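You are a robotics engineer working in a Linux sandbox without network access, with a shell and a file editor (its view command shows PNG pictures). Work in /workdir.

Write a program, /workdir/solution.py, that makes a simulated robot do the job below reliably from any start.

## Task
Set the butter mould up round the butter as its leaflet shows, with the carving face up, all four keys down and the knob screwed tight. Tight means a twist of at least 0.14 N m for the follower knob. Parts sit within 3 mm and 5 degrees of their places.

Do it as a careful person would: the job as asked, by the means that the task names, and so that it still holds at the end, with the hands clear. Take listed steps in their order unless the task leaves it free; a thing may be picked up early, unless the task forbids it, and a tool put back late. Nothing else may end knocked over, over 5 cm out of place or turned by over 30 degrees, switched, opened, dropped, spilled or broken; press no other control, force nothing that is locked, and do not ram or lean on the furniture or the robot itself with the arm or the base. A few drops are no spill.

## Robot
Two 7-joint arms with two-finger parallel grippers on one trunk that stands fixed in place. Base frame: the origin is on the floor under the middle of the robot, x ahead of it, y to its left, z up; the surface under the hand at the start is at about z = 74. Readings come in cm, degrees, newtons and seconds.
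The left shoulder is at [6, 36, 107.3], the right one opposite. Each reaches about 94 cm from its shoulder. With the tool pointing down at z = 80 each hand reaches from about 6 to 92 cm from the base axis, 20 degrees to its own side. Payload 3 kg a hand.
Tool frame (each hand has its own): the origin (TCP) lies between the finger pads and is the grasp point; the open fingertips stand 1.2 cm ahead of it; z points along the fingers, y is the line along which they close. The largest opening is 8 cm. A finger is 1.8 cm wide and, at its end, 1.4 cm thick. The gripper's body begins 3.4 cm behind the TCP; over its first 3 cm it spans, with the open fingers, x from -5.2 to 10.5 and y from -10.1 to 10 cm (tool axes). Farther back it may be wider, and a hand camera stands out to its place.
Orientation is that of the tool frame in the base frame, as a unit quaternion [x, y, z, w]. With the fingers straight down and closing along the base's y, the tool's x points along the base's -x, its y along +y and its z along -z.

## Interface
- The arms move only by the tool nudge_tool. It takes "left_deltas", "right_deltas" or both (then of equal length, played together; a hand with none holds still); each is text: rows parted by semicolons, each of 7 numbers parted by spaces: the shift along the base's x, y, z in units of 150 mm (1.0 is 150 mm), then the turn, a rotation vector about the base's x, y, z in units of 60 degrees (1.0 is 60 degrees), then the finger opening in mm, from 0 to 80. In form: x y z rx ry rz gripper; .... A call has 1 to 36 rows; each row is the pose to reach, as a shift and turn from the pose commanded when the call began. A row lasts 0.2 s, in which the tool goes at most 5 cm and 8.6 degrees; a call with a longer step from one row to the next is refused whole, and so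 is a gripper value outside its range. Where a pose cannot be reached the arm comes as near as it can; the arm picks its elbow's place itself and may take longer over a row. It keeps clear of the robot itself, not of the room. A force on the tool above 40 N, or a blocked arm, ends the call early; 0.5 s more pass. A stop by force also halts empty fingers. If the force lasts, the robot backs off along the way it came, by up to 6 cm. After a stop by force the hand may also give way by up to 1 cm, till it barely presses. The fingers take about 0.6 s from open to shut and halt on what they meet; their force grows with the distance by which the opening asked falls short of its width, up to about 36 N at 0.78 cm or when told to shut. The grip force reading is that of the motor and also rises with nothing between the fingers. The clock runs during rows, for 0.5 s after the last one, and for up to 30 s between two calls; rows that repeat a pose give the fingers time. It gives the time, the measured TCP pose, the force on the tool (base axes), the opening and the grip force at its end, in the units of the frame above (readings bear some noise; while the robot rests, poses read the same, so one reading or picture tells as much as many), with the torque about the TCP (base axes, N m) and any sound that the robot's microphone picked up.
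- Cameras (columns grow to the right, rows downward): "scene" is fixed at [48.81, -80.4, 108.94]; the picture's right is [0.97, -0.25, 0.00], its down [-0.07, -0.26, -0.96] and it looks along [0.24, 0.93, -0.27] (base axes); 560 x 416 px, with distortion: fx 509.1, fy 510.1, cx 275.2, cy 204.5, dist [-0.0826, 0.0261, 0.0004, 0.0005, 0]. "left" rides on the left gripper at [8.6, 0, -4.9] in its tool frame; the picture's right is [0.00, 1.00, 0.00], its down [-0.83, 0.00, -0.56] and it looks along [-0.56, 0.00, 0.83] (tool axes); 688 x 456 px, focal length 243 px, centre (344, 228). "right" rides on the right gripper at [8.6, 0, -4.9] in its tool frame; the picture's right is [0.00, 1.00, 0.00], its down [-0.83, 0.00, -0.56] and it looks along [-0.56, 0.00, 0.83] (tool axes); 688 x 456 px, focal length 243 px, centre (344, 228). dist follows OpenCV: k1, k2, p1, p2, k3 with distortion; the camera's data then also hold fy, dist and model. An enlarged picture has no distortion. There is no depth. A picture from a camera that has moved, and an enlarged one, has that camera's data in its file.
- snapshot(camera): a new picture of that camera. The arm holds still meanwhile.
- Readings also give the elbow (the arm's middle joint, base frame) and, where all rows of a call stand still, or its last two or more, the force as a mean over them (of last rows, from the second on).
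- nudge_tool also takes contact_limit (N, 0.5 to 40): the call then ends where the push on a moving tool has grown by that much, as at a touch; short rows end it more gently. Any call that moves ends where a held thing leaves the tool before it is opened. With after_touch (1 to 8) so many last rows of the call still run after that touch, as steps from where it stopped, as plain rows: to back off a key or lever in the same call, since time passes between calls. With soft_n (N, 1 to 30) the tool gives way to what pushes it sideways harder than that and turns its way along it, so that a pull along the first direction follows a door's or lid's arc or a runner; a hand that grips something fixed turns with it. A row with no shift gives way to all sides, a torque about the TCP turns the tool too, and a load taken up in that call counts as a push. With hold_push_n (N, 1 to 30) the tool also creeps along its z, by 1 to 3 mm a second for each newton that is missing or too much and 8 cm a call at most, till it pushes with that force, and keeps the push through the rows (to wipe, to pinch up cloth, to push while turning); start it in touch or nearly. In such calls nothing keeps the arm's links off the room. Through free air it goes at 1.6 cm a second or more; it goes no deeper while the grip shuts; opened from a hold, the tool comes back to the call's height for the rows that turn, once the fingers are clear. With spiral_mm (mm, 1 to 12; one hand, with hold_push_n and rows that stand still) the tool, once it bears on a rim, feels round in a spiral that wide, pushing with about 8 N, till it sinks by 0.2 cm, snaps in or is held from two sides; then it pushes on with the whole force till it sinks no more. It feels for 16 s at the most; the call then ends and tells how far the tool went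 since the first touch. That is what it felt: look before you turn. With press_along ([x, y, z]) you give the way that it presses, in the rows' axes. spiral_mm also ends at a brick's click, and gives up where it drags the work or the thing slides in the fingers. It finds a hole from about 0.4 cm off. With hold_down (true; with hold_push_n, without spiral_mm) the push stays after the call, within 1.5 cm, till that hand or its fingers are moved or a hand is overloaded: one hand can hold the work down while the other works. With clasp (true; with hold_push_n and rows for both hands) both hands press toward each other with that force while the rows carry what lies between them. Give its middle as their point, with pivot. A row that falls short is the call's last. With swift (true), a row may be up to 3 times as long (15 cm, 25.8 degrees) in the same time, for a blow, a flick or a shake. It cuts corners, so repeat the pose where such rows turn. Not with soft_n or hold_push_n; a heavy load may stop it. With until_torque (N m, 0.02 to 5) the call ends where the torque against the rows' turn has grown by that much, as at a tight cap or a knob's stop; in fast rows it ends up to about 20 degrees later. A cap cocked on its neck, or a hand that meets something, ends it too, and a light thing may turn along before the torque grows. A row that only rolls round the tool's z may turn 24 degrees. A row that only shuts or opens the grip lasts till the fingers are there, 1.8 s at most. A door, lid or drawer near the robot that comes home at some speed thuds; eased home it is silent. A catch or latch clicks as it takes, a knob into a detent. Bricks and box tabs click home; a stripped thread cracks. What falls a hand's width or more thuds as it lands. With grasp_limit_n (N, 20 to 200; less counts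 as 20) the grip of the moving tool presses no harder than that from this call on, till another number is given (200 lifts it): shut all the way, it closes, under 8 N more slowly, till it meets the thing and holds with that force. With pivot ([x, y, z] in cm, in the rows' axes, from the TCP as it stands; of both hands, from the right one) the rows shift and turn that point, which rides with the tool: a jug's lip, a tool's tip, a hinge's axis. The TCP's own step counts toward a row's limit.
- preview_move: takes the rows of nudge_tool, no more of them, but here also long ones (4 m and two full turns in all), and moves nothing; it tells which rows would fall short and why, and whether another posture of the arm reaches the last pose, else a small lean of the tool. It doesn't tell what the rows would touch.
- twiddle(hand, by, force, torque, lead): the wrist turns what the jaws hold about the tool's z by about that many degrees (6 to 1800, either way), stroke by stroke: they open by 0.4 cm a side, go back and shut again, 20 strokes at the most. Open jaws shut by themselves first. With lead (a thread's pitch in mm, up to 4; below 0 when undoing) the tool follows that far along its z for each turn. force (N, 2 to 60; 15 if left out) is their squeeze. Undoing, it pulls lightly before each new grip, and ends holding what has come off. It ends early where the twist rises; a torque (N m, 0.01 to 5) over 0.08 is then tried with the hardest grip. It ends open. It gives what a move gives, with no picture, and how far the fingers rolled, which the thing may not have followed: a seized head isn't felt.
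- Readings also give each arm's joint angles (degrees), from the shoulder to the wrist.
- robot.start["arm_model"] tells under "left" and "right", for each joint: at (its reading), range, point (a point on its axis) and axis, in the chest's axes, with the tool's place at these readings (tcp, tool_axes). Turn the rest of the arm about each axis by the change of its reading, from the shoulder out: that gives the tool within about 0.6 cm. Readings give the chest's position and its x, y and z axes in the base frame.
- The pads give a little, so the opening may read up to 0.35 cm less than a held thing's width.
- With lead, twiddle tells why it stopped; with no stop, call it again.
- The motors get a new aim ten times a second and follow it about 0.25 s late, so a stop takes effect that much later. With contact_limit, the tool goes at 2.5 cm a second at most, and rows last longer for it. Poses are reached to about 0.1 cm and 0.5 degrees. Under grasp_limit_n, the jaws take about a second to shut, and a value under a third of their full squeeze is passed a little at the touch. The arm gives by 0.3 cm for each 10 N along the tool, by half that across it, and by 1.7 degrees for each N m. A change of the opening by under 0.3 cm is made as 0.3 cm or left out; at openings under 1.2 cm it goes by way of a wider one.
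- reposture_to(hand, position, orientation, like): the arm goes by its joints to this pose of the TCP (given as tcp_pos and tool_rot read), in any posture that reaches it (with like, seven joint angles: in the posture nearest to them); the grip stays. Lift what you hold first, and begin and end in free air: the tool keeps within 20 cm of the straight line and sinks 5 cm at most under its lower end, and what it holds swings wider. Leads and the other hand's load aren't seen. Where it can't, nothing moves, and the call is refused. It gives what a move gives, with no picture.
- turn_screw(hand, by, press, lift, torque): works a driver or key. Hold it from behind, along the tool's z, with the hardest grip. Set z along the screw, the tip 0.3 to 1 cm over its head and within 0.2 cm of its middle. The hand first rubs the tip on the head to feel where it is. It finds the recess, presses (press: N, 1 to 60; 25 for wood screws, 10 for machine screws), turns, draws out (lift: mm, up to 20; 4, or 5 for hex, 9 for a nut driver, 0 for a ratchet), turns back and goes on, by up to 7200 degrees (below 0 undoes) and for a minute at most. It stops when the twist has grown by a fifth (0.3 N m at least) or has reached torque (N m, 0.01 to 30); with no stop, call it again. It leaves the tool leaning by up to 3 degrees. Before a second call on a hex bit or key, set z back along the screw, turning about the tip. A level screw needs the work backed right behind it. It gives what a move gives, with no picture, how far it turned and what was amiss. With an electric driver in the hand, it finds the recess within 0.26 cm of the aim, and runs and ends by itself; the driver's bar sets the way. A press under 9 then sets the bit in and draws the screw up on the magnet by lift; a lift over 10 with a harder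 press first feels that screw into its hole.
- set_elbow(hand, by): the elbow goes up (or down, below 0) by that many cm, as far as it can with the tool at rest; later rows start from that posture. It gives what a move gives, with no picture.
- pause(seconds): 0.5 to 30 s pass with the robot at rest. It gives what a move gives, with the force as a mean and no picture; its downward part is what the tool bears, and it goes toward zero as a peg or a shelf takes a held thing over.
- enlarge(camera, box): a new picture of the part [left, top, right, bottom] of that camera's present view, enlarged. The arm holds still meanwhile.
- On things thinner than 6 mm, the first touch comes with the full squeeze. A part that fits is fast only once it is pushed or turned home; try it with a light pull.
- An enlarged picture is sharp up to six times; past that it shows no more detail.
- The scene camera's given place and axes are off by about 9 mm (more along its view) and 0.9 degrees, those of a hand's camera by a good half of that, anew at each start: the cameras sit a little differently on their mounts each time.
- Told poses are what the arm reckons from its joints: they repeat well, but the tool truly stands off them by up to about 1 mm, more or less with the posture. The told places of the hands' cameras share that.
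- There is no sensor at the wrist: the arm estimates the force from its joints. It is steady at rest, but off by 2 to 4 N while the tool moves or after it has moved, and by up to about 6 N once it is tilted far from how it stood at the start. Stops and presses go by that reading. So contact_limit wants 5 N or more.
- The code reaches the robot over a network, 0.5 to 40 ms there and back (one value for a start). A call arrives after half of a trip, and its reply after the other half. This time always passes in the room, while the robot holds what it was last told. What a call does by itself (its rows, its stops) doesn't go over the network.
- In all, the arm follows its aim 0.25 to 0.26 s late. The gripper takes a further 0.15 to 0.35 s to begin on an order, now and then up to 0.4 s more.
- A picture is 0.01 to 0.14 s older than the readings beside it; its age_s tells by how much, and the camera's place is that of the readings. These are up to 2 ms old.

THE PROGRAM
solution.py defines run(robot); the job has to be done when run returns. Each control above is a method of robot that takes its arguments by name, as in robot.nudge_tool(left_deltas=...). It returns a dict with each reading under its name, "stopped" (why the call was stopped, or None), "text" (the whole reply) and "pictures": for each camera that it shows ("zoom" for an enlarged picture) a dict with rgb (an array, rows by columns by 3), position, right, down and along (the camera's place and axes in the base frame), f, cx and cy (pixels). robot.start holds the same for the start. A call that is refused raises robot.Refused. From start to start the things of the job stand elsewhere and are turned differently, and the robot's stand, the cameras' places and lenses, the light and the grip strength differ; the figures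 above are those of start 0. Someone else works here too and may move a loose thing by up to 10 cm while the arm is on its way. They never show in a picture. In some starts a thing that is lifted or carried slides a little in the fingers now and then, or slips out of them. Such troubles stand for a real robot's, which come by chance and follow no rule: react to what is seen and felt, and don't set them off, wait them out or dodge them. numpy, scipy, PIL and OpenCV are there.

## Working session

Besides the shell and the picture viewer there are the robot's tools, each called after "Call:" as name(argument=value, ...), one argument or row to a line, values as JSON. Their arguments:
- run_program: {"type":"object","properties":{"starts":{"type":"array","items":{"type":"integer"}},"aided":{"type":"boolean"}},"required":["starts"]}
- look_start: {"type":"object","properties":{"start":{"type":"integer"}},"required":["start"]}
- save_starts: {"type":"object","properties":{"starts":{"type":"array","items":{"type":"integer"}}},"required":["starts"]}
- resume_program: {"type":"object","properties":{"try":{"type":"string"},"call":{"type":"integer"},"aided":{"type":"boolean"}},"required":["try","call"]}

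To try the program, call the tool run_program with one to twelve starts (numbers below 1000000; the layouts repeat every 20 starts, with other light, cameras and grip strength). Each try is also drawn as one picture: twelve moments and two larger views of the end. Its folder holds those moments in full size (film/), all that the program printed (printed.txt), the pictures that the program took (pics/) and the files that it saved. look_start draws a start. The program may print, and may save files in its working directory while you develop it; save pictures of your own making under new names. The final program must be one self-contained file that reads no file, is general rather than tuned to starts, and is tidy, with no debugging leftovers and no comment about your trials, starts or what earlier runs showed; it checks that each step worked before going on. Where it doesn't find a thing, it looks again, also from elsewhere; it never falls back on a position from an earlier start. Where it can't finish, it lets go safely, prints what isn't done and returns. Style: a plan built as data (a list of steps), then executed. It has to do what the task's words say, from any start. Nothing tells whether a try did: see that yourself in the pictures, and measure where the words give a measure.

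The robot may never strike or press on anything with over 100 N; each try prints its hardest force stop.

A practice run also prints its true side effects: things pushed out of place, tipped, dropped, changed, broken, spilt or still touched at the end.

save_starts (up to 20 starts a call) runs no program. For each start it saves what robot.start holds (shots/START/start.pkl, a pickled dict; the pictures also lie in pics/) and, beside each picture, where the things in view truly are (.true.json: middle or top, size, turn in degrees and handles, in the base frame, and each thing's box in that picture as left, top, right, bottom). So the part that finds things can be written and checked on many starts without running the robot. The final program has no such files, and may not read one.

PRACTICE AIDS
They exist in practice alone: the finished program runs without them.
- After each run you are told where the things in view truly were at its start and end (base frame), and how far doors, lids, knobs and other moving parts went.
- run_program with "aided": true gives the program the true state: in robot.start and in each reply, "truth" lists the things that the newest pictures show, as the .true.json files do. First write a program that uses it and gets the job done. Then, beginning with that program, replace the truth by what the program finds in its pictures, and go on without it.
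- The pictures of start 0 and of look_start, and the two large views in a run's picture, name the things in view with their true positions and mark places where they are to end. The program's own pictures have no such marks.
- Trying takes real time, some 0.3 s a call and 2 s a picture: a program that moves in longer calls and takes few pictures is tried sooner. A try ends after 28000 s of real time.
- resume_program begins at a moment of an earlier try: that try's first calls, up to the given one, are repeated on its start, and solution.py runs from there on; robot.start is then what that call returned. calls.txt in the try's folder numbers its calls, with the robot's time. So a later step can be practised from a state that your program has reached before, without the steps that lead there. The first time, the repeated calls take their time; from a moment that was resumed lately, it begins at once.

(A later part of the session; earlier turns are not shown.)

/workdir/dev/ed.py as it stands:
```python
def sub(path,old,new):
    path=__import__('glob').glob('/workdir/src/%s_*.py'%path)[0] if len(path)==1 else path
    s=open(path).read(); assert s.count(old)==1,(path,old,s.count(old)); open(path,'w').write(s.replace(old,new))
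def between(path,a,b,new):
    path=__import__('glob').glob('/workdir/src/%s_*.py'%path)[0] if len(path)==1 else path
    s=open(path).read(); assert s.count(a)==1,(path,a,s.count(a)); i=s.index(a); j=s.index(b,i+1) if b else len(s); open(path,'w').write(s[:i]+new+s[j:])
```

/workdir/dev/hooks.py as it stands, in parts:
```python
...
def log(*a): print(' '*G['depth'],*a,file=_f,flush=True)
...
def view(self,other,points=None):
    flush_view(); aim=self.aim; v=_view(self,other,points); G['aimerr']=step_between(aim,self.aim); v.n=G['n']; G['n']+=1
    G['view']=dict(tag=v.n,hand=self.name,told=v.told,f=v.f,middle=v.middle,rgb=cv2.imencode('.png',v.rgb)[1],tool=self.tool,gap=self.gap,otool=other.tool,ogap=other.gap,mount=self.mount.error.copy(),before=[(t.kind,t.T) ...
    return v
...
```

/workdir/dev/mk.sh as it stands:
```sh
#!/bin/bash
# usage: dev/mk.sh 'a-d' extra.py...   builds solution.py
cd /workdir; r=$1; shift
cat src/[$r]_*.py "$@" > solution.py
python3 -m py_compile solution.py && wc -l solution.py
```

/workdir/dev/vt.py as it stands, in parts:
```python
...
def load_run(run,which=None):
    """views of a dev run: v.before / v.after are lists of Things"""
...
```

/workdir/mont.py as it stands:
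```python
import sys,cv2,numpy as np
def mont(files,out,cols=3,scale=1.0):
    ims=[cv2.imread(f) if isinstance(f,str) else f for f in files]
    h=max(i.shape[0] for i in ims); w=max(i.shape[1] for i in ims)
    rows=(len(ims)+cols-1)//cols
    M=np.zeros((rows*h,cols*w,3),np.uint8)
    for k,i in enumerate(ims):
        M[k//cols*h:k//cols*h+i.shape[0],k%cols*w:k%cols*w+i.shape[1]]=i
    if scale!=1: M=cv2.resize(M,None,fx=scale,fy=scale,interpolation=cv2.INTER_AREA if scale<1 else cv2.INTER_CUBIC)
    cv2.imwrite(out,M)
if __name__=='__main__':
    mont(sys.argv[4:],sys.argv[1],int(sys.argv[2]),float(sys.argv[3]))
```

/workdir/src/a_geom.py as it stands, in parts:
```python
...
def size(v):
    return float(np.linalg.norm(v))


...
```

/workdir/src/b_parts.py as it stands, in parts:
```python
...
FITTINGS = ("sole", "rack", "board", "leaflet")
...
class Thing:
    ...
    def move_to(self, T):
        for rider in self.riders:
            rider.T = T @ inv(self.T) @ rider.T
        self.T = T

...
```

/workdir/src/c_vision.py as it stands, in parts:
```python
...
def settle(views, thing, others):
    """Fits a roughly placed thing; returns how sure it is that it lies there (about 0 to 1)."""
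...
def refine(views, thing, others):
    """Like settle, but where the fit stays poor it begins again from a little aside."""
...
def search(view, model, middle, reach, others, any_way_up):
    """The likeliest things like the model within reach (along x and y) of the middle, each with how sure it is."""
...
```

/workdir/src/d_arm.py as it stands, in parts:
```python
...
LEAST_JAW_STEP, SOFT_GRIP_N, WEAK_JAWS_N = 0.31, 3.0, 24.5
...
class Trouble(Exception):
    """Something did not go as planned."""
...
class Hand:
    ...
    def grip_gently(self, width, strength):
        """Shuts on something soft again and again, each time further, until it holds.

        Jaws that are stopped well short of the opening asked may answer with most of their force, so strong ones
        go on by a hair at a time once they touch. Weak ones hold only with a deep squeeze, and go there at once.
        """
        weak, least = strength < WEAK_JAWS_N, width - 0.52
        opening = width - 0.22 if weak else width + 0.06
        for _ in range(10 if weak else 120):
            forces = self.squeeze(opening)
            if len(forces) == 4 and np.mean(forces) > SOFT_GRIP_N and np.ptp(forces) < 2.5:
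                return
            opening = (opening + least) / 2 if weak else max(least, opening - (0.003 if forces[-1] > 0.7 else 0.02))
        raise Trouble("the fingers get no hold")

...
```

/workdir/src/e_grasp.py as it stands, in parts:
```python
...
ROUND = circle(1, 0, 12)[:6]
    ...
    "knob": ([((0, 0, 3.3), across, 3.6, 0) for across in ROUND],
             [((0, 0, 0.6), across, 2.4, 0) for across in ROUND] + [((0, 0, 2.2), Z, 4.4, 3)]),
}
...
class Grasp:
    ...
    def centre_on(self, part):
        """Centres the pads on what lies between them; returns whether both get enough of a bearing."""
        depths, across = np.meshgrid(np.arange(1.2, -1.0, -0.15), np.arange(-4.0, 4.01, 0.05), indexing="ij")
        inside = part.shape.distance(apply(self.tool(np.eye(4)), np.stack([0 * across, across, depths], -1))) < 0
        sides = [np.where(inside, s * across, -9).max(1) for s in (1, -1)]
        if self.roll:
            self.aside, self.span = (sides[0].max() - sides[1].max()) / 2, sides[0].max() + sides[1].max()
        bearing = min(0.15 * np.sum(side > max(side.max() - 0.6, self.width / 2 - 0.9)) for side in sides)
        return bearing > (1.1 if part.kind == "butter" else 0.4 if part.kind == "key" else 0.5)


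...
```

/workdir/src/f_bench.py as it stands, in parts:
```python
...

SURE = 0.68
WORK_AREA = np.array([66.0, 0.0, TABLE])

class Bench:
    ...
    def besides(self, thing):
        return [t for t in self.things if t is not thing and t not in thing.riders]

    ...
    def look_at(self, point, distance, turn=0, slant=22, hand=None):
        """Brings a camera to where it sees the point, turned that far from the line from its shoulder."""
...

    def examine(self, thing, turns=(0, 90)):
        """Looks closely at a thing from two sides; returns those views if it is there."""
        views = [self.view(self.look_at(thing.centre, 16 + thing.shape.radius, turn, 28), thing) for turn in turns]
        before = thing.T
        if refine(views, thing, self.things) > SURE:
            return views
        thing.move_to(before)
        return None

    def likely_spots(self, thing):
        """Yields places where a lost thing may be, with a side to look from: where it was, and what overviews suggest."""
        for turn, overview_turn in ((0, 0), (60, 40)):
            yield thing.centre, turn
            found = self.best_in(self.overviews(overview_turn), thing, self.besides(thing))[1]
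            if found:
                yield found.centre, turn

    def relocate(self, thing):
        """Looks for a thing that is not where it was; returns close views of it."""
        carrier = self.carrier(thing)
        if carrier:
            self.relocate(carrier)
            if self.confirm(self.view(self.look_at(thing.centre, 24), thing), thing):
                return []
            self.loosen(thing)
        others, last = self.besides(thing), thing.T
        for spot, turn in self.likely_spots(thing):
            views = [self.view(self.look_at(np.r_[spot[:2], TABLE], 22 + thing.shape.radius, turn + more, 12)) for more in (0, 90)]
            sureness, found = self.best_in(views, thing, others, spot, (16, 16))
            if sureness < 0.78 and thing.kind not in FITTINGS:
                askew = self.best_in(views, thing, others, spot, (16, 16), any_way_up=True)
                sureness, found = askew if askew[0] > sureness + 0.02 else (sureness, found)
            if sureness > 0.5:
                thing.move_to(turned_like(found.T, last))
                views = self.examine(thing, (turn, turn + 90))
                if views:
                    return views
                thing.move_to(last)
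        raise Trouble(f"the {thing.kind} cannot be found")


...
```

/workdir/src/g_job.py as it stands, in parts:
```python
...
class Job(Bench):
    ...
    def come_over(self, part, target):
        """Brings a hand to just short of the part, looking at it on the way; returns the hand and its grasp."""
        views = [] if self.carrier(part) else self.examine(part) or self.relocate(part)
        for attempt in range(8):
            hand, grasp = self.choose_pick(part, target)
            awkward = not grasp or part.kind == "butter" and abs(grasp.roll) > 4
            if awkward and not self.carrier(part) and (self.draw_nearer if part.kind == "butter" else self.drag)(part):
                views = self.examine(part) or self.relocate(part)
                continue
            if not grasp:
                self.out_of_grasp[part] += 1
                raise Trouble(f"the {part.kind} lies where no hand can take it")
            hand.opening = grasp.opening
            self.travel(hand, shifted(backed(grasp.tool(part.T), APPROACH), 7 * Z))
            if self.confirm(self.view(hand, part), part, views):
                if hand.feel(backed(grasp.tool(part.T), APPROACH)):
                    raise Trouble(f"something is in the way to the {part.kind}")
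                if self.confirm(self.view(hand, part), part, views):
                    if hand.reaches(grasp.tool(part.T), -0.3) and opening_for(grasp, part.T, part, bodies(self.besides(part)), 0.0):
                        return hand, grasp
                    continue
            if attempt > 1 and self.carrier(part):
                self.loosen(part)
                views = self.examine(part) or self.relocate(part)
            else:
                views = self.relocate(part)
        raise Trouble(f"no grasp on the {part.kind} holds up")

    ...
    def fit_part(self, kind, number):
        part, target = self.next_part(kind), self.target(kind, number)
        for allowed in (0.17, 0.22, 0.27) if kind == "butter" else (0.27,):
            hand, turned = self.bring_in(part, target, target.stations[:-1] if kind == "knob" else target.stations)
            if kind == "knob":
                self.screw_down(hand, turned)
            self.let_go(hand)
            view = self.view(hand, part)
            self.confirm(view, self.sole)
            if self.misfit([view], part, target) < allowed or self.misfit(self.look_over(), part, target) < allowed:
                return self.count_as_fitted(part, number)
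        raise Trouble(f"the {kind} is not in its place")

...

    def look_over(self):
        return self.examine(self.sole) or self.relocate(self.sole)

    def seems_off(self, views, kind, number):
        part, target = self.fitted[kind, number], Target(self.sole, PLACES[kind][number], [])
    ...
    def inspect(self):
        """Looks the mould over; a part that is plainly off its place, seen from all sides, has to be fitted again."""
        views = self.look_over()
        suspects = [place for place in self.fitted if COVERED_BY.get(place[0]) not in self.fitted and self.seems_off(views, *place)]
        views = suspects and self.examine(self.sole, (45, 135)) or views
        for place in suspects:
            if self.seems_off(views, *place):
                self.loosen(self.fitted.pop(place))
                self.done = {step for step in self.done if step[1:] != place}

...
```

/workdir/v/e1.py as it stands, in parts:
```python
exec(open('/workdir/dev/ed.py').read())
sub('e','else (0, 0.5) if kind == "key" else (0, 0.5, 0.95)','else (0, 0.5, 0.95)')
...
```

```bash
cd /workdir; for d in runs/05[3-9]* runs/06[0-8]*; do [ -f $d/log.txt ] && awk -v d=${d#runs/} '/choose_pick butter/{c=$0; sub(/.*butter@/,"",c); sub(/ o[0-9.]*\)\]/,"",c); gsub(/ +/," ",c)} /> draw_nearer butter/{h=h"H"} /closings/{getline n; sub(/^ */,"",n); gsub(/ +/," ",n); sub(/measure_hold v[0-9]* /,"",n); if (c !~ /p\[0. 0. 2.3\] z\[ 0. 0. -1.\]/ || n ~ /!!/) print d, h, substr(c,1,125), "|", substr(n,1,42); h=""}' $d/log.txt; done | sed 's/y\[[^]]*\] //; s/J\[\([ 0-9]*\)[^|]*/J\1 /' | cut -c1-190
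```

```text
054_start89  [ 87.85 -20.01 77.39]/172/t0 [right,G(p[1. 0. 2.3] z[-0.17 0. -0.98] w5.4 r0 J 71 | grip_gently right n3 5.33 gap 5.22 N 3.2
054_start91  [ 88.49 -35.93 77.36]/45/t0 [right,G(p[0. 0. 2.3] z[ 0.17 0. -0.98] w5.4 r4 J 71 | grip_gently right n7 5.24 gap 5.27 N 5.4
054_start94  [ 90.34 -32.47 77.46]/139/t0 [right,G(p[1.17 0. 2.77] z[-0.34 0. -0.94] w5.4 r0 J71 | grip_gently right n4 5.31 gap 5.18 N 4.5
064_start110  [ 85.66 -17.89 77.43]/1/t0 [right,G(p[0. 0. 2.3] z[ 0.17 0. -0.98] w5.4 r0 J70 | tcp[-0.05 0.02 2.38] lean[ 0.18 -0. -0.98]
065_start113  [ 81.44 -23.07 77.18]/160/t9 [right,G(p[0. 0. 2.3] z[-0.17 0. -0.98] w5.4 r0 J 68 | tcp[-0.04 -0. 2.49] lean[-0.18 -0.01 -0.98
065_start115  [ 82.16 -37.43 76.77]/37/t17 [right,G(p[0. 0. 2.3] z[ 0. 0. -1.] w5.4 r4 J 71 | !! measure_hold the butter has slipped out
065_start115  [ 83.68 -38.87 76.09]/27/t0 [right,G(p[0. 0. 2.3] z[ 0. 0. -1.] w5.4 r0 J 69 | !! measure_hold the butter has slipped out
065_start130  [ 85.75 -17.93 77.4 ]/1/t0 [right,G(p[0. 0. 2.3] z[ 0.17 0. -0.98] w5.4 r0 J70 | tcp[-0.04 0.03 2.31] lean[ 0.18 -0. -0.98]
067_start150  [ 85.92 -17.69 77.36]/1/t0 [right,G(p[0. 0. 2.3] z[ 0.17 0. -0.98] w5.4 r0 J70 | tcp[ 0.76 -0.04 2.31] lean[ 0.41 0.01 -0.9
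067_start150  [ 43.07 -42.65 76.04]/65/t180 [right,G(p[0.25 0. 0.68] z[-0.26 0. 0.97] w5.4 r0 J 33 | tcp[0.43 0.01 0.59] lean[-0.26 -0. 0.96] b
067_start150  [ 43.07 -42.65 76.04]/65/t180 [right,G(p[0.25 0. 0.68] z[-0.26 0. 0.97] w5.4 r0 J 33 | grip right 6.40 gap 6.45 N 0.0
067_start153  [ 81.34 -23.09 77.16]/160/t9 [right,G(p[0. 0. 2.3] z[-0.17 0. -0.98] w5.4 r0 J 68 | tcp[-0.2 -0.02 2.44] lean[-0.17 0.01 -0.99
068_start167  [ 86.91 -34.36 77.46]/120/t0 [right,G(p[0. 0. 2.3] z[-0.17 0. -0.98] w5.4 r0 J 71 | tcp[-0.01 0.05 2.4 ] lean[-0.17 -0.01 -0.9
068_start171  [ 88.47 -35.85 77.39]/45/t0 [right,G(p[0. 0. 2.3] z[ 0.17 0. -0.98] w5.4 r4 J 71 | !! measure_hold the butter has slipped out
068_start171  [ 88.57 -35.89 77.42]/45/t0 [right,G(p[0. 0. 2.3] z[ 0.17 0. -0.98] w5.4 r4 J 71 | tcp[0.65 0.02 2.08] lean[-0.13 -0.01 -0.99
068_start171 HH [ 87.85 -35.71 77.43]/49/t0 [right,G(p[0. 0. 2.3] z[ 0.17 0. -0.98] w5.4 r4 J 70 | tcp[0.76 0.04 2.01] lean[-0.16 -0.02 -0.99
068_start171 HHH [58.56 -9.82 78.75]/-1/t60 [right,G(p[ 0. -0.95 2.1 ] z[0. 1. 0.] w4.2 r-16 J 49 | !! measure_hold the butter has slipped out
068_start171 H [57.71 -9.41 78.35]/-0/t58 [right,G(p[ 0. -0.95 2.1 ] z[0. 1. 0.] w4.2 r-24 J 48 | !! measure_hold the butter has slipped out
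068_start174  [ 90.35 -32.4 77.4 ]/139/t0 [right,G(p[1.17 0. 2.77] z[-0.34 0. -0.94] w5.4 r0 J71 | tcp[ 1.26 -0.02 2.79] lean[-0.34 0. -0.94]
```

```bash
cd /workdir; export OMP_NUM_THREADS=1 OPENBLAS_NUM_THREADS=1; cat > v/sur.py <<'E'
exec(open('/workdir/dev/vt.py').read())
import re,collections
res=collections.defaultdict(list)
for d in sorted(glob.glob('/workdir/runs/06[3-8]*')):
    items=[(int(m[1]),int(m[2]),m[3],np.array(m[4].split(),float),m[5]) for l in open(d+'/log.txt') if (m:=re.search(r'examine \[v(\d+),v(\d+)\] (\w+)@\[([^\]]*)\].*true\[([^\]]*)\]',l)) and m[3]!='sole']
    vs=load_run(d.split('/')[-1],{i for it in items for i in it[:2]})
    for a,b,kind,c,tr in items:
        things=vs[b].after; t=min((t for t in things if t.kind==kind),key=lambda t:size(t.centre-c))
        s=settle([vs[a],vs[b]],t,things); err=size(np.array(tr.split(),float))
        res[kind].append((round(s,2),err>0.5))
for k,r in res.items(): print(k,'good',sorted(s for s,bad in r if not bad)[:14],'n',len(r),'bad',sorted(s for s,bad in r if bad))
E
python3 v/sur.py 2>&1 | sed 's/np.float64(\([0-9.]*\))/\1/g'
```

```text
plate good [0.92, 0.93, 0.93, 0.93, 0.93, 0.93, 0.94, 0.94, 0.94, 0.94, 0.94, 0.94, 0.94, 0.94] n 46 bad [0.13, 0.13, 0.18, 0.88]
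butter good [0.81, 0.82, 0.83, 0.87, 0.88, 0.88, 0.88, 0.89, 0.89, 0.89, 0.89, 0.89, 0.9, 0.9] n 46 bad [0.67, 0.73, 0.74, 0.78]
follower good [0.79, 0.82, 0.84, 0.85, 0.85, 0.85, 0.86, 0.86, 0.86, 0.86, 0.87, 0.87, 0.87, 0.9] n 23 bad []
knob good [0.78, 0.83, 0.86, 0.86, 0.87, 0.88, 0.88, 0.88, 0.88, 0.88, 0.89, 0.89, 0.89, 0.89] n 29 bad []
side good [0.73, 0.76, 0.77, 0.77, 0.78, 0.8, 0.8, 0.8, 0.8, 0.81, 0.82, 0.84, 0.89, 0.91] n 17 bad []
end good [0.74, 0.76, 0.78, 0.84, 0.85, 0.86, 0.88, 0.88, 0.89, 0.9, 0.9, 0.9, 0.9, 0.91] n 19 bad []
key good [0.77, 0.78, 0.8, 0.8, 0.81, 0.82, 0.82, 0.83, 0.85, 0.86, 0.87, 0.87, 0.87, 0.87] n 107 bad [0.57, 0.67]
rack good [0.88, 0.92] n 2 bad []
```

```bash
cd /workdir; python3 - <<'E'
exec(open('/workdir/dev/ed.py').read())
sub('d','''            if len(forces) == 4 and np.mean(forces) > SOFT_GRIP_N and np.ptp(forces) < 2.5:
''','''            if len(forces) == 4 and np.mean(forces) > SOFT_GRIP_N and np.ptp(forces) < 2.5 and opening < width - 0.03:
''')
sub('g','''part.kind == "butter" and abs(grasp.roll) > 4''','''part.kind == "butter" and grasp.roll''')
sub('f','''SURE = 0.68
''','''SURE, PLAINLY_THERE = 0.68, 0.79
''')
between('f','''    def examine(self''','''    def likely_spots''','''    def look_closely(self, thing, turns):
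        """Fits a thing to close views from two sides; returns how sure that is, the pose and the views."""
        views = [self.view(self.look_at(thing.centre, 16 + thing.shape.radius, turn, 28), thing) for turn in turns]
        return refine(views, thing, self.things), thing.T, views

    def examine(self, thing, turns=(0, 90)):
        """Makes sure that a thing is where it was, or else looks for it; returns close views of it."""
        before = thing.T
        sureness, _, views = self.look_closely(thing, turns)
        if sureness > (SURE if thing.kind in FITTINGS else PLAINLY_THERE):
            return views
        thing.move_to(before)
        return self.relocate(thing)

''')
sub('f','''        others, last = self.besides(thing), thing.T
''','''        others, last, results = self.besides(thing), thing.T, [(0.0, thing.T, [])]
''')
sub('f','''                views = self.examine(thing, (turn, turn + 90))
                if views:
                    return views
                thing.move_to(last)
        raise Trouble(f"the {thing.kind} cannot be found")
''','''                results.append(self.look_closely(thing, (turn, turn + 90)))
                thing.move_to(last)
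            if results[-1][0] > PLAINLY_THERE:
                break
        sureness, T, views = max(results, key=lambda result: result[0])
        if sureness < SURE:
            raise Trouble(f"the {thing.kind} cannot be found")
        thing.move_to(T)
        return views
''')
s=open('src/g_job.py').read()
s=s.replace("self.examine(part) or self.relocate(part)","self.examine(part)")
s=s.replace('''    def look_over(self):
        return self.examine(self.sole) or self.relocate(self.sole)

''','')
s=s.replace("self.look_over()","self.examine(self.sole)")
s=s.replace("views = suspects and self.examine(self.sole, (45, 135)) or views","views = self.examine(self.sole, (45, 135)) if suspects else views")
open('src/g_job.py','w').write(s)
sub('e','''[((0, 0, 0.6), across, 2.4, 0) for across in ROUND] + [((0, 0, 2.2), Z, 4.4, 3)]),''','''[((0, 0, z), across, width, cost) for z, width, cost in ((0.6, 2.4, 0), (3.1, 3.6, 2)) for across in ROUND]
             + [((0, 0, 2.2), Z, 4.4, 3)]),''')
sub('e','''        """Centres the pads on what lies between them; returns whether both get enough of a bearing."""
''','''        """Centres the pads on what lies between them; returns whether both get enough of a bearing."""
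        if part.kind == "knob" and size(self.T[:2, 3]) > 0.8:
            return False
''')
E
grep -n "examine" src/*.py dev/hooks.py dev/resume.py | cut -c1-170
```

```text
src/f_bench.py:159:    def examine(self, thing, turns=(0, 90)):
src/g_job.py:133:        views = [] if self.carrier(part) else self.examine(part)
src/g_job.py:138:                views = self.examine(part)
src/g_job.py:154:                views = self.examine(part)
src/g_job.py:345:            if self.misfit([view], part, target) < allowed or self.misfit(self.examine(self.sole), part, target) < allowed:
src/g_job.py:361:        self.misfit(self.examine(self.sole), side, target, side.T)
src/g_job.py:377:            if self.misfit(self.examine(self.sole), side, target, side.T) < allowed:
src/g_job.py:403:        views = self.examine(self.sole)
src/g_job.py:405:        views = self.examine(self.sole, (45, 135)) if suspects else views
dev/hooks.py:82:trace(Job,'examine',post=lambda s,a,r:'%s %s %s %s'%(fmt(r),fmt(a[0]),sup(),vs_truth(a[0])))
```

```bash
cd /workdir; export OMP_NUM_THREADS=1 OPENBLAS_NUM_THREADS=1; cat dev/cover.py | head -40; (timeout 500 python3 dev/cover.py 1 knob > v/cov1.txt 2>&1 &); timeout 500 python3 dev/cover.py 2 knob > v/cov2.txt 2>&1; sleep 5; cat v/cov1.txt v/cov2.txt | awk '{print $(NF-3),$(NF-2),$(NF-1)}' | sed 's/roll.*//' | sort | uniq -c; grep -hvE "FIT|PASS" v/cov[12].txt | head
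```

```text
"""cover.py SEED [kinds|indices]: which dropped poses the planner can take"""
import sys; argv=sys.argv; sys.argv=argv[:1]
exec(open('/workdir/dev/vt.py').read())
DS={'__name__':'x'}; exec(open('/workdir/dev/dropsim.py').read(),DS)
def case(d):
    j=job_from([Thing(k,T) for k,T in d['things']],d['layout']); part=j.things[d['i']]
    j.fitted={('follower',0):j.all('follower')[0],('end',0):j.all('end')[0],('end',1):j.all('end')[1]}
    return j,part,j.target(d['kind'],d['n'])
def plausible(j,part):
    c=min(clearance(bodies([part]),bodies(j.besides(part))),lowest(bodies([part]))-TABLE); return -0.25<c<0.15
def load(seed): return pickle.load(open('/workdir/v/drops%s.pkl'%seed,'rb'))
if __name__=='__main__' and len(argv)>1:
    sel=argv[2].split(',') if len(argv)>2 else None
    for i,d in enumerate(load(argv[1])):
        if sel and d['kind'] not in sel and str(i) not in sel: continue
        j,part,target=case(d)
        if not plausible(j,part): continue
        t0=time.process_time(); h,g=j.choose_pick(part,target); ob=bodies(j.besides(part))
        if g: r='FIT' if target.turned_for(h,part,g,ob) and g.T[2,2]<-0.7 else 'PASS' if handover(h,g,j.other(h),part,target,ob) else 'LAY'
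        elif part.kind=='butter': r='HOOK' if next(hooks(j.hands,part,j.besides(part)),None) else 'NONE'
        else:
            r='NONE'
            for n in range(4):
                dr=next(drags(j.hands,part,j.besides(part)),None)
                if not dr: break
                T=shifted(part.T,dr[2]+0.3*Z)
                while clearance([(part.shape,T)],ob,0.2)<-0.1 and T[2,3]<90: T=shifted(T,0.2*Z)
                part.T=DS['simulate'](part,T,0*X,0*X,j.besides(part)); ok=j.choose_pick(part,target)[1]
                r=r.replace('NONE','')+' (%s lean%.0f)'%(dr[2][:2].round(0),size(lean_and_yaw(dr[1])[0]))+(' DRAG' if ok else ' NONE')
                if ok: break
        print(i,d['layout'],d['kind'],d['n'],part.centre.round(1),'tilt %.0f'%tilt_of(part.T),r,'roll %d'%g.roll if g else '','%.0fs'%(time.process_time()-t0),flush=True)
      1 0.] lean15) DRAG
      4 FIT 
     16 PASS 
171 16 knob 0 [47.6  7.3 75.6] tilt 77  ([-4.  0.] lean15) DRAG  62s
```

```bash
cd /workdir
dev/mk.sh a-h dev/hooks.py
```

```text
2042 solution.py
```

Call:
run_program(
  starts=[171,175,173,169,170,161,176,178],
  aided=true,
)

```text
start 171: the program ran to its end; ended at 943 s after 434 calls; force stops 0; side effects: none; picture: runs/069_start171/film.png
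truly, at the start (base frame, cm): mould sole middle [75.0, -15.6, 75.4], turned -2.0 degrees; mould end middle [73.0, 25.5, 78.5], turned -99.0 degrees; mould side middle [83.5, 14.8, 78.0], turned -99.0 degrees; mould end middle [72.1, 19.6, 78.5], turned -99.0 degrees; mould side middle [88.9, 14.0, 78.0], turned -99.0 degrees; mould key middle [76.5, 12.3, 77.2], turned -99.0 degrees; mould key middle [75.6, 6.4, 77.2], turned -99.0 degrees; mould key middle [71.6, 13.1, 77.2], turned -99.0 degrees; mould key middle [70.7, 7.2, 77.2], turned -99.0 degrees; carved print plate middle [76.0, -36.0, 75.8], turned -90.0 degrees; butter block middle [88.5, -35.9, 77.4], turned 45.0 degrees; mould follower middle [57.6, -41.0, 76.4], turned 55.0 degrees; follower knob middle [58.4, 10.4, 75.7], turned 152.0 degrees; mould parts board middle [76.0, -36.0, 74.6], turned -90.0 degrees; mould rack middle [77.1, 15.8, 74.9], turned -99.0 degrees
truly, at the end (base frame, cm): mould sole middle [57.2, -9.6, 75.4], turned -1.0 degrees; mould end middle [49.3, -9.4, 79.5], turned -1.0 degrees; mould side middle [57.3, -5.8, 80.0], turned -1.0 degrees; mould end middle [65.1, -9.8, 79.5], turned -1.0 degrees; mould side middle [57.1, -13.5, 80.0], turned -1.0 degrees; mould key middle [49.3, -14.4, 82.0], turned -1.0 degrees; mould key middle [49.5, -4.5, 82.0], turned -1.0 degrees; mould key middle [65.0, -14.8, 82.0], turned -1.0 degrees; mould key middle [65.3, -4.9, 82.0], turned -1.0 degrees; carved print plate middle [57.2, -9.7, 77.1], turned 179.0 degrees; butter block middle [57.2, -9.7, 79.8], turned -1.0 degrees; mould follower middle [57.3, -9.6, 83.5], turned 1.0 degrees; follower knob middle [57.3, -9.6, 86.7], turned -17.0 degrees; striped shirt middle [77.2,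 44.6, 77.0], its own corners (two of the hem, then the upper outer ends) [[78.3, 41.4, 74.9], [79.0, 44.0, 74.1], [85.8, 50.4, 74.1], [67.2, 41.8, 74.2]], the middle of its top edge [75.5, 48.9, 74.2], 21% lying open; mould parts board middle [76.0, -36.0, 74.6], turned -90.0 degrees
The mould is set up.

start 175: the program ran to its end; ended at 1874 s after 627 calls; force stops 0; side effects: none; picture: runs/069_start175/film.png
truly, at the start (base frame, cm): mould sole middle [72.1, -2.3, 75.4], turned -4.0 degrees; mould end middle [62.0, 35.8, 78.5], turned -93.0 degrees; mould side middle [73.5, 26.2, 78.0], turned -93.0 degrees; mould end middle [61.7, 29.8, 78.5], turned -93.0 degrees; mould side middle [79.0, 26.0, 78.0], turned -93.0 degrees; mould key middle [66.9, 23.1, 77.2], turned -93.0 degrees; mould key middle [66.6, 17.1, 77.2], turned -93.0 degrees; mould key middle [61.9, 23.3, 77.2], turned -93.0 degrees; mould key middle [61.6, 17.3, 77.2], turned -93.0 degrees; carved print plate middle [66.2, -26.8, 75.8], turned -93.0 degrees; butter block middle [82.1, -37.4, 76.8], turned 37.0 degrees; mould follower middle [50.9, -26.4, 76.7], turned -115.0 degrees; follower knob middle [47.0, 25.5, 75.7], turned 79.0 degrees; mould rack middle [67.1, 26.5, 74.9], turned -93.0 degrees; mould parts board middle [66.2, -26.8, 74.6], turned -93.0 degrees; striped shirt middle [67.2, 54.6, 77.0], its own corners (two of the hem, then the upper outer ends) [[68.3, 51.4, 74.9], [69.0, 54.0, 74.1], [75.8, 60.4, 74.1], [57.2, 51.9, 74.2]], the middle of its top edge [65.5, 58.9, 74.2], 21% lying open
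truly, at the end (base frame, cm): mould sole middle [67.2, 3.6, 75.4], turned -4.0 degrees; mould end middle [59.2, 4.1, 79.5], turned -4.0 degrees; mould side middle [67.2, 7.3, 80.0], turned -3.0 degrees; mould end middle [75.0, 3.1, 79.5], turned -3.0 degrees; mould side middle [66.9, -0.1, 80.0], turned -4.0 degrees; mould key middle [66.4, 14.8, 77.1], turned -94.0 degrees; mould key middle [59.5, 9.0, 82.0], turned -3.0 degrees; mould key middle [74.6, -1.7, 82.0], turned -3.0 degrees; mould key middle [75.2, 8.0, 82.0], turned -3.0 degrees; butter block middle [67.2, 3.5, 79.8], turned -3.0 degrees; mould follower middle [50.9, -26.4, 76.7], turned -115.0 degrees; follower knob middle [47.0, 25.5, 75.7], turned 79.0 degrees; striped shirt middle [67.2, 54.6, 77.0], its own corners (two of the hem, then the upper outer ends) [[68.3, 51.4, 74.9], [69.0, 54.0, 74.1], [75.8, 60.4, 74.1], [57.2, 51.9, 74.2]], the middle of its top edge [65.5, 58.9, 74.2], 21% lying open; mould parts board middle [66.2, -26.8, 74.6], turned -93.0 degrees; mould rack middle [67.0, 26.5, 74.9], turned -93.0 degrees
fit part key 3: the left hand stopped in row 7 (left hand): the held thing left the tool; the commanded pose is now the measured one
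fit part key 3: the key cannot be found
fit part key 3: the key cannot be found
fit part key 3: the key cannot be found
fit part key 3: the key cannot be found
Not done: fit part key 3; fit part follower 0; fit part knob 0; inspect

start 173: the program ran to its end; ended at 921 s after 452 calls; force stops 0; side effects: none; picture: runs/069_start173/film.png
truly, at the start (base frame, cm): mould sole middle [63.1, 7.2, 75.4], turned -3.0 degrees; mould end middle [60.0, 42.7, 78.5], turned -86.0 degrees; mould side middle [72.6, 34.5, 78.0], turned -86.0 degrees; mould end middle [60.4, 36.7, 78.5], turned -86.0 degrees; mould side middle [78.1, 34.9, 78.0], turned -86.0 degrees; mould key middle [66.4, 30.6, 77.2], turned -86.0 degrees; mould key middle [66.8, 24.6, 77.2], turned -86.0 degrees; mould key middle [61.4, 30.3, 77.2], turned -86.0 degrees; mould key middle [61.8, 24.3, 77.2], turned -86.0 degrees; carved print plate middle [67.3, -26.5, 75.8], turned 92.0 degrees; butter block middle [81.4, -23.0, 77.2], turned 160.0 degrees; mould follower middle [52.7, -17.6, 76.8], turned -41.0 degrees; follower knob middle [44.8, 22.3, 75.7], turned -156.0 degrees; mould parts board middle [66.0, -21.0, 74.6], turned -90.0 degrees; mould rack middle [66.1, 34.1, 74.9], turned -86.0 degrees; striped shirt middle [67.2, 59.6, 77.0], its own corners (two of the hem, then the upper outer ends) [[68.3, 56.4, 74.9], [69.0, 59.0, 74.1], [75.8, 65.4, 74.1], [57.2, 56.9, 74.2]], the middle of its top edge [65.5, 63.9, 74.2], 21% lying open
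truly, at the end (base frame, cm): mould sole middle [63.1, 7.3, 75.4], turned -3.0 degrees; mould end middle [55.2, 7.7, 79.5], turned -3.0 degrees; mould side middle [63.3, 11.1, 80.0], turned -3.0 degrees; mould end middle [71.0, 6.8, 79.5], turned -3.0 degrees; mould side middle [62.9, 3.4, 80.0], turned -3.0 degrees; mould key middle [55.0, 2.8, 82.0], turned -3.0 degrees; mould key middle [55.6, 12.6, 82.0], turned -3.0 degrees; mould key middle [70.7, 1.9, 82.0], turned -3.0 degrees; mould key middle [71.3, 11.7, 82.0], turned -3.0 degrees; butter block middle [63.1, 7.2, 79.8], turned -3.0 degrees; mould follower middle [63.1, 7.3, 83.5], turned 177.0 degrees; follower knob middle [63.1, 7.3, 86.7], turned -179.0 degrees; mould rack middle [66.1, 34.1, 74.9], turned -86.0 degrees; striped shirt middle [67.2, 59.6, 77.0], its own corners (two of the hem, then the upper outer ends) [[68.3, 56.4, 74.9], [69.0, 59.0, 74.1], [75.8, 65.4, 74.1], [57.2, 56.9, 74.2]], the middle of its top edge [65.5, 63.9, 74.2], 21% lying open; mould parts board middle [66.0, -21.0, 74.6], turned -90.0 degrees
The mould is set up.

start 169: the program ran to its end; ended at 198 s after 76 calls; force stops 0; side effects: none; picture: runs/069_start169/film.png
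truly, at the start (base frame, cm): mould sole middle [76.8, -2.7, 75.4], turned -91.0 degrees; mould end middle [71.3, 36.7, 78.5], turned -94.0 degrees; mould side middle [82.7, 26.9, 78.0], turned -94.0 degrees; mould end middle [70.9, 30.7, 78.5], turned -94.0 degrees; mould side middle [88.1, 26.5, 78.0], turned -94.0 degrees; mould key middle [75.9, 23.8, 77.2], turned -94.0 degrees; mould key middle [75.5, 17.8, 77.2], turned -94.0 degrees; mould key middle [70.9, 24.2, 77.2], turned -94.0 degrees; mould key middle [70.5, 18.2, 77.2], turned -94.0 degrees; carved print plate middle [76.9, -34.5, 75.8], turned -102.0 degrees; butter block middle [87.7, -20.0, 77.4], turned -8.0 degrees; mould follower middle [59.1, -24.9, 76.5], turned 54.0 degrees; follower knob middle [64.7, 25.3, 77.6], turned -79.0 degrees; mould rack middle [76.2, 27.3, 74.9], turned -94.0 degrees; mould parts board middle [75.9, -26.6, 74.6], turned -92.0 degrees; striped shirt middle [77.2, 54.6, 77.0], its own corners (two of the hem, then the upper outer ends) [[78.3, 51.4, 74.9], [79.0, 54.0, 74.1], [85.8, 60.4, 74.1], [67.2, 51.8, 74.2]], the middle of its top edge [75.5, 58.9, 74.2], 21% lying open
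truly, at the end (base frame, cm): mould sole middle [86.3, -1.3, 75.4], turned -94.0 degrees; mould end middle [71.3, 36.7, 78.5], turned -94.0 degrees; mould side middle [82.7, 26.9, 78.0], turned -94.0 degrees; mould end middle [70.9, 30.7, 78.5], turned -94.0 degrees; mould side middle [88.1, 26.5, 78.0], turned -94.0 degrees; mould key middle [75.9, 23.8, 77.2], turned -94.0 degrees; mould key middle [75.5, 17.8, 77.2], turned -94.0 degrees; mould key middle [70.9, 24.2, 77.2], turned -94.0 degrees; mould key middle [70.5, 18.2, 77.2], turned -94.0 degrees; carved print plate middle [76.9, -34.5, 75.8], turned -102.0 degrees; butter block middle [87.7, -20.0, 77.4], turned -8.0 degrees; mould follower middle [59.1, -24.9, 76.5], turned 54.0 degrees; follower knob middle [64.7, 25.3, 77.6], turned -79.0 degrees; striped shirt middle [77.2, 54.6, 77.0], its own corners (two of the hem, then the upper outer ends) [[78.3, 51.4, 74.9], [79.0, 54.0, 74.1], [85.8, 60.4, 74.1], [67.2, 51.8, 74.2]], the middle of its top edge [75.5, 58.9, 74.2], 21% lying open; mould rack middle [76.2, 27.3, 74.9], turned -94.0 degrees; mould parts board middle [75.9, -26.6, 74.6], turned -92.0 degrees
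bring sole near: the sole is out of reach
bring sole near: the sole is out of reach
bring sole near: the sole is out of reach
bring sole near: the sole is out of reach
bring sole near: the sole is out of reach
Not done: bring sole near; fit part end 0; fit part end 1; fit part plate 0; fit part butter 0; hang on tenons side 0; slide home side 0; hang on tenons side 1; slide home side 1; fit part key 0; fit part key 1; fit part key 2; fit part key 3; fit part follower 0; fit part knob 0; inspect

start 170: the program ran to its end; ended at 958 s after 459 calls; force stops 0; side effects: none; picture: runs/069_start170/film.png
truly, at the start (base frame, cm): mould sole middle [76.6, 10.1, 75.4], turned -99.0 degrees; mould end middle [68.6, 49.0, 78.5], turned -97.0 degrees; mould side middle [79.3, 38.5, 78.0], turned -97.0 degrees; mould end middle [67.8, 43.0, 78.5], turned -97.0 degrees; mould side middle [84.8, 37.8, 78.0], turned -97.0 degrees; mould key middle [72.4, 35.9, 77.2], turned -97.0 degrees; mould key middle [71.7, 29.9, 77.2], turned -97.0 degrees; mould key middle [67.5, 36.5, 77.2], turned -97.0 degrees; mould key middle [66.7, 30.6, 77.2], turned -97.0 degrees; carved print plate middle [67.7, -21.7, 75.8], turned 98.0 degrees; butter block middle [85.8, -17.8, 77.4], turned -179.0 degrees; mould follower middle [54.5, -13.5, 76.4], turned -60.0 degrees; follower knob middle [60.1, 32.3, 77.6], turned -148.0 degrees; mould parts board middle [72.1, -17.2, 74.6], turned -88.0 degrees; mould rack middle [72.9, 39.3, 74.9], turned -97.0 degrees
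truly, at the end (base frame, cm): mould sole middle [68.3, 9.8, 75.4], turned -99.0 degrees; mould end middle [69.5, 17.6, 79.5], turned -99.0 degrees; mould side middle [72.1, 9.1, 80.0], turned -99.0 degrees; mould end middle [67.0, 1.9, 79.5], turned -99.0 degrees; mould side middle [64.5, 10.4, 80.0], turned -99.0 degrees; mould key middle [64.7, 18.3, 82.0], turned 81.0 degrees; mould key middle [74.4, 16.8, 82.0], turned -99.0 degrees; mould key middle [62.2, 2.7, 82.0], turned -99.0 degrees; mould key middle [71.9, 1.2, 82.0], turned 81.0 degrees; carved print plate middle [68.3, 9.7, 77.1], turned 81.0 degrees; butter block middle [68.3, 9.6, 79.8], turned -98.0 degrees; mould follower middle [68.3, 9.8, 83.5], turned -98.0 degrees; follower knob middle [68.3, 9.8, 86.7], turned 152.0 degrees; mould rack middle [72.9, 39.3, 74.9], turned -97.0 degrees; striped shirt middle [72.2, 64.6, 77.0], its own corners (two of the hem, then the upper outer ends) [[73.3, 61.4, 74.9], [74.0, 64.0, 74.1], [80.8, 70.4, 74.1], [62.2, 61.9, 74.2]], the middle of its top edge [70.5, 68.9, 74.2], 21% lying open
The mould is set up.

start 161: the program ran to its end; ended at 386 s after 199 calls; force stops 0; side effects: none; picture: runs/069_start161/film.png
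truly, at the start (base frame, cm): mould sole middle [65.7, -5.8, 75.4], turned 96.0 degrees; mould end middle [64.9, 32.1, 78.5], turned -87.0 degrees; mould side middle [77.3, 23.6, 78.0], turned -87.0 degrees; mould end middle [65.2, 26.1, 78.5], turned -87.0 degrees; mould side middle [82.8, 23.9, 78.0], turned -87.0 degrees; mould key middle [71.0, 19.8, 77.2], turned -87.0 degrees; mould key middle [71.2, 13.8, 77.2], turned -87.0 degrees; mould key middle [66.0, 19.6, 77.2], turned -87.0 degrees; mould key middle [66.2, 13.6, 77.2], turned -87.0 degrees; carved print plate middle [71.0, -31.0, 75.8], turned -90.0 degrees; butter block middle [88.3, -29.5, 76.7], turned -90.0 degrees; mould follower middle [56.7, -34.7, 76.8], turned 110.0 degrees; follower knob middle [51.4, 16.8, 75.8], turned 152.0 degrees; mould parts board middle [71.0, -31.0, 74.6], turned -90.0 degrees; mould rack middle [70.8, 23.3, 74.9], turned -87.0 degrees; striped shirt middle [72.2, 49.6, 77.0], its own corners (two of the hem, then the upper outer ends) [[73.3, 46.4, 74.9], [74.0, 49.0, 74.1], [80.8, 55.4, 74.1], [62.2, 46.9, 74.2]], the middle of its top edge [70.5, 53.9, 74.2], 21% lying open
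truly, at the end (base frame, cm): mould sole middle [60.4, -5.8, 75.4], turned 96.0 degrees; mould end middle [59.5, 2.0, 79.5], turned 96.0 degrees; mould side middle [77.3, 23.6, 78.0], turned -87.0 degrees; mould end middle [61.2, -13.7, 79.5], turned -84.0 degrees; mould side middle [82.8, 23.9, 78.0], turned -87.0 degrees; mould key middle [71.0, 19.8, 77.2], turned -87.0 degrees; mould key middle [71.2, 13.8, 77.2], turned -87.0 degrees; mould key middle [66.0, 19.6, 77.2], turned -87.0 degrees; mould key middle [66.2, 13.6, 77.2], turned -87.0 degrees; carved print plate middle [60.3, -5.8, 77.1], turned -84.0 degrees; butter block middle [90.1, -35.9, 76.1], turned -91.0 degrees; mould follower middle [57.2, -34.8, 76.8], turned 110.0 degrees; follower knob middle [51.4, 16.8, 75.8], turned 152.0 degrees; striped shirt middle [72.2, 49.6, 77.0], its own corners (two of the hem, then the upper outer ends) [[73.3, 46.4, 74.9], [74.0, 49.0, 74.1], [80.8, 55.4, 74.1], [62.2, 46.9, 74.2]], the middle of its top edge [70.5, 53.9, 74.2], 21% lying open; mould parts board middle [71.5, -31.1, 74.6], turned -90.0 degrees; mould rack middle [70.8, 23.3, 74.9], turned -87.0 degrees
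fit part butter 0: the fingers met something at the butter
fit part butter 0: the fingers met something at the butter
fit part butter 0: the fingers met something at the butter
fit part butter 0: the fingers met something at the butter
fit part butter 0: the fingers met something at the butter
Not done: fit part butter 0; hang on tenons side 0; slide home side 0; hang on tenons side 1; slide home side 1; fit part key 0; fit part key 1; fit part key 2; fit part key 3; fit part follower 0; fit part knob 0; inspect

start 176: the program ran to its end; ended at 1059 s after 531 calls; force stops 0; side effects: none; picture: runs/069_start176/film.png
truly, at the start (base frame, cm): mould sole middle [72.2, -6.3, 75.4], turned -82.0 degrees; mould end middle [67.3, 30.8, 78.5], turned -92.0 degrees; mould side middle [79.0, 21.4, 78.0], turned -92.0 degrees; mould end middle [67.1, 24.8, 78.5], turned -92.0 degrees; mould side middle [84.5, 21.2, 78.0], turned -92.0 degrees; mould key middle [72.4, 18.1, 77.2], turned -92.0 degrees; mould key middle [72.2, 12.1, 77.2], turned -92.0 degrees; mould key middle [67.4, 18.3, 77.2], turned -92.0 degrees; mould key middle [67.2, 12.3, 77.2], turned -92.0 degrees; carved print plate middle [69.4, -28.2, 75.8], turned 82.0 degrees; butter block middle [84.0, -40.4, 77.3], turned -92.0 degrees; mould follower middle [55.0, -33.6, 76.6], turned 71.0 degrees; follower knob middle [61.3, 15.5, 78.0], turned -92.0 degrees; mould rack middle [72.5, 21.6, 74.9], turned -92.0 degrees; mould parts board middle [71.0, -31.0, 74.6], turned -90.0 degrees; striped shirt middle [72.2, 49.6, 77.0], its own corners (two of the hem, then the upper outer ends) [[73.3, 46.4, 74.9], [74.0, 49.0, 74.1], [80.8, 55.4, 74.1], [62.2, 46.9, 74.2]],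 the middle of its top edge [70.5, 53.9, 74.2], 21% lying open
truly, at the end (base frame, cm): mould sole middle [59.7, -6.4, 75.4], turned -82.0 degrees; mould end middle [58.6, 1.4, 79.5], turned 98.0 degrees; mould side middle [63.5, -5.9, 80.0], turned -82.0 degrees; mould end middle [60.8, -14.3, 79.5], turned -82.0 degrees; mould side middle [55.9, -7.0, 80.0], turned -82.0 degrees; mould key middle [53.7, 0.7, 82.0], turned 98.0 degrees; mould key middle [63.5, 2.1, 82.0], turned -82.0 degrees; mould key middle [55.9, -14.9, 82.0], turned 98.0 degrees; mould key middle [65.7, -13.6, 82.0], turned -82.0 degrees; carved print plate middle [59.7, -6.4, 77.1], turned 98.0 degrees; butter block middle [59.7, -6.4, 79.8], turned -82.0 degrees; mould follower middle [59.7, -6.5, 83.5], turned 100.0 degrees; follower knob middle [59.7, -6.5, 86.7], turned 169.0 degrees; striped shirt middle [72.2, 49.6, 77.0], its own corners (two of the hem, then the upper outer ends) [[73.3, 46.4, 74.9], [74.0, 49.0, 74.1], [80.8, 55.4, 74.1], [62.2, 46.9, 74.2]], the middle of its top edge [70.5, 53.9, 74.2], 21% lying open; mould parts board middle [71.0, -31.0, 74.6], turned -90.0 degrees; mould rack middle [72.6, 21.6, 74.9], turned -92.0 degrees
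The mould is set up.

start 178: the program ran to its end; ended at 2027 s after 915 calls; force stops 0; side effects: none; picture: runs/069_start178/film.png
truly, at the start (base frame, cm): mould sole middle [67.7, 0.5, 75.4], turned -169.0 degrees; mould end middle [61.8, 36.2, 78.5], turned -91.0 degrees; mould side middle [73.7, 27.0, 78.0], turned -91.0 degrees; mould end middle [61.7, 30.2, 78.5], turned -91.0 degrees; mould side middle [79.2, 26.9, 78.0], turned -91.0 degrees; mould key middle [67.1, 23.6, 77.2], turned -91.0 degrees; mould key middle [67.0, 17.6, 77.2], turned -91.0 degrees; mould key middle [62.1, 23.7, 77.2], turned -91.0 degrees; mould key middle [62.0, 17.7, 77.2], turned -91.0 degrees; carved print plate middle [66.9, -25.2, 75.8], turned -91.0 degrees; butter block middle [75.7, -32.8, 77.4], turned 97.0 degrees; mould follower middle [48.3, -23.5, 76.4], turned -166.0 degrees; follower knob middle [55.1, 24.1, 77.6], turned -173.0 degrees; mould parts board middle [66.9, -25.2, 74.6], turned -91.0 degrees; mould rack middle [67.2, 27.1, 74.9], turned -91.0 degrees; striped shirt middle [67.2, 54.6, 77.0], its own corners (two of the hem, then the upper outer ends) [[68.3, 51.4, 74.9], [69.0, 54.0, 74.1], [75.8, 60.4, 74.1], [57.2, 51.9, 74.2]], the middle of its top edge [65.5, 58.9, 74.2], 21% lying open
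truly, at the end (base frame, cm): mould sole middle [63.9, -0.8, 75.4], turned -168.0 degrees; mould end middle [71.6, 0.8, 79.5], turned 11.0 degrees; mould side middle [64.6, -4.6, 80.0], turned -169.0 degrees; mould end middle [56.1, -2.3, 79.5], turned 11.0 degrees; mould side middle [63.1, 3.0, 80.0], turned 11.0 degrees; mould key middle [70.7, 5.6, 82.0], turned 11.0 degrees; mould key middle [72.6, -4.1, 82.0], turned 11.0 degrees; mould key middle [55.1, 2.5, 82.0], turned 11.0 degrees; mould key middle [57.1, -7.2, 82.0], turned 11.0 degrees; mould follower middle [63.8, -0.8, 83.5], turned -167.0 degrees; follower knob middle [63.8, -0.8, 86.7], turned 148.0 degrees; striped shirt middle [67.2, 54.6, 77.0], its own corners (two of the hem, then the upper outer ends) [[68.3, 51.4, 74.9], [69.0, 54.0, 74.1], [75.8, 60.4, 74.1], [57.2, 51.9, 74.2]], the middle of its top edge [65.5, 58.9, 74.2], 21% lying open; mould rack middle [67.1, 27.2, 74.9], turned -91.0 degrees; mould parts board middle [66.9, -25.3, 74.6], turned -91.0 degrees
survey: the left camera's pictures do not agree
The mould is set up.
```

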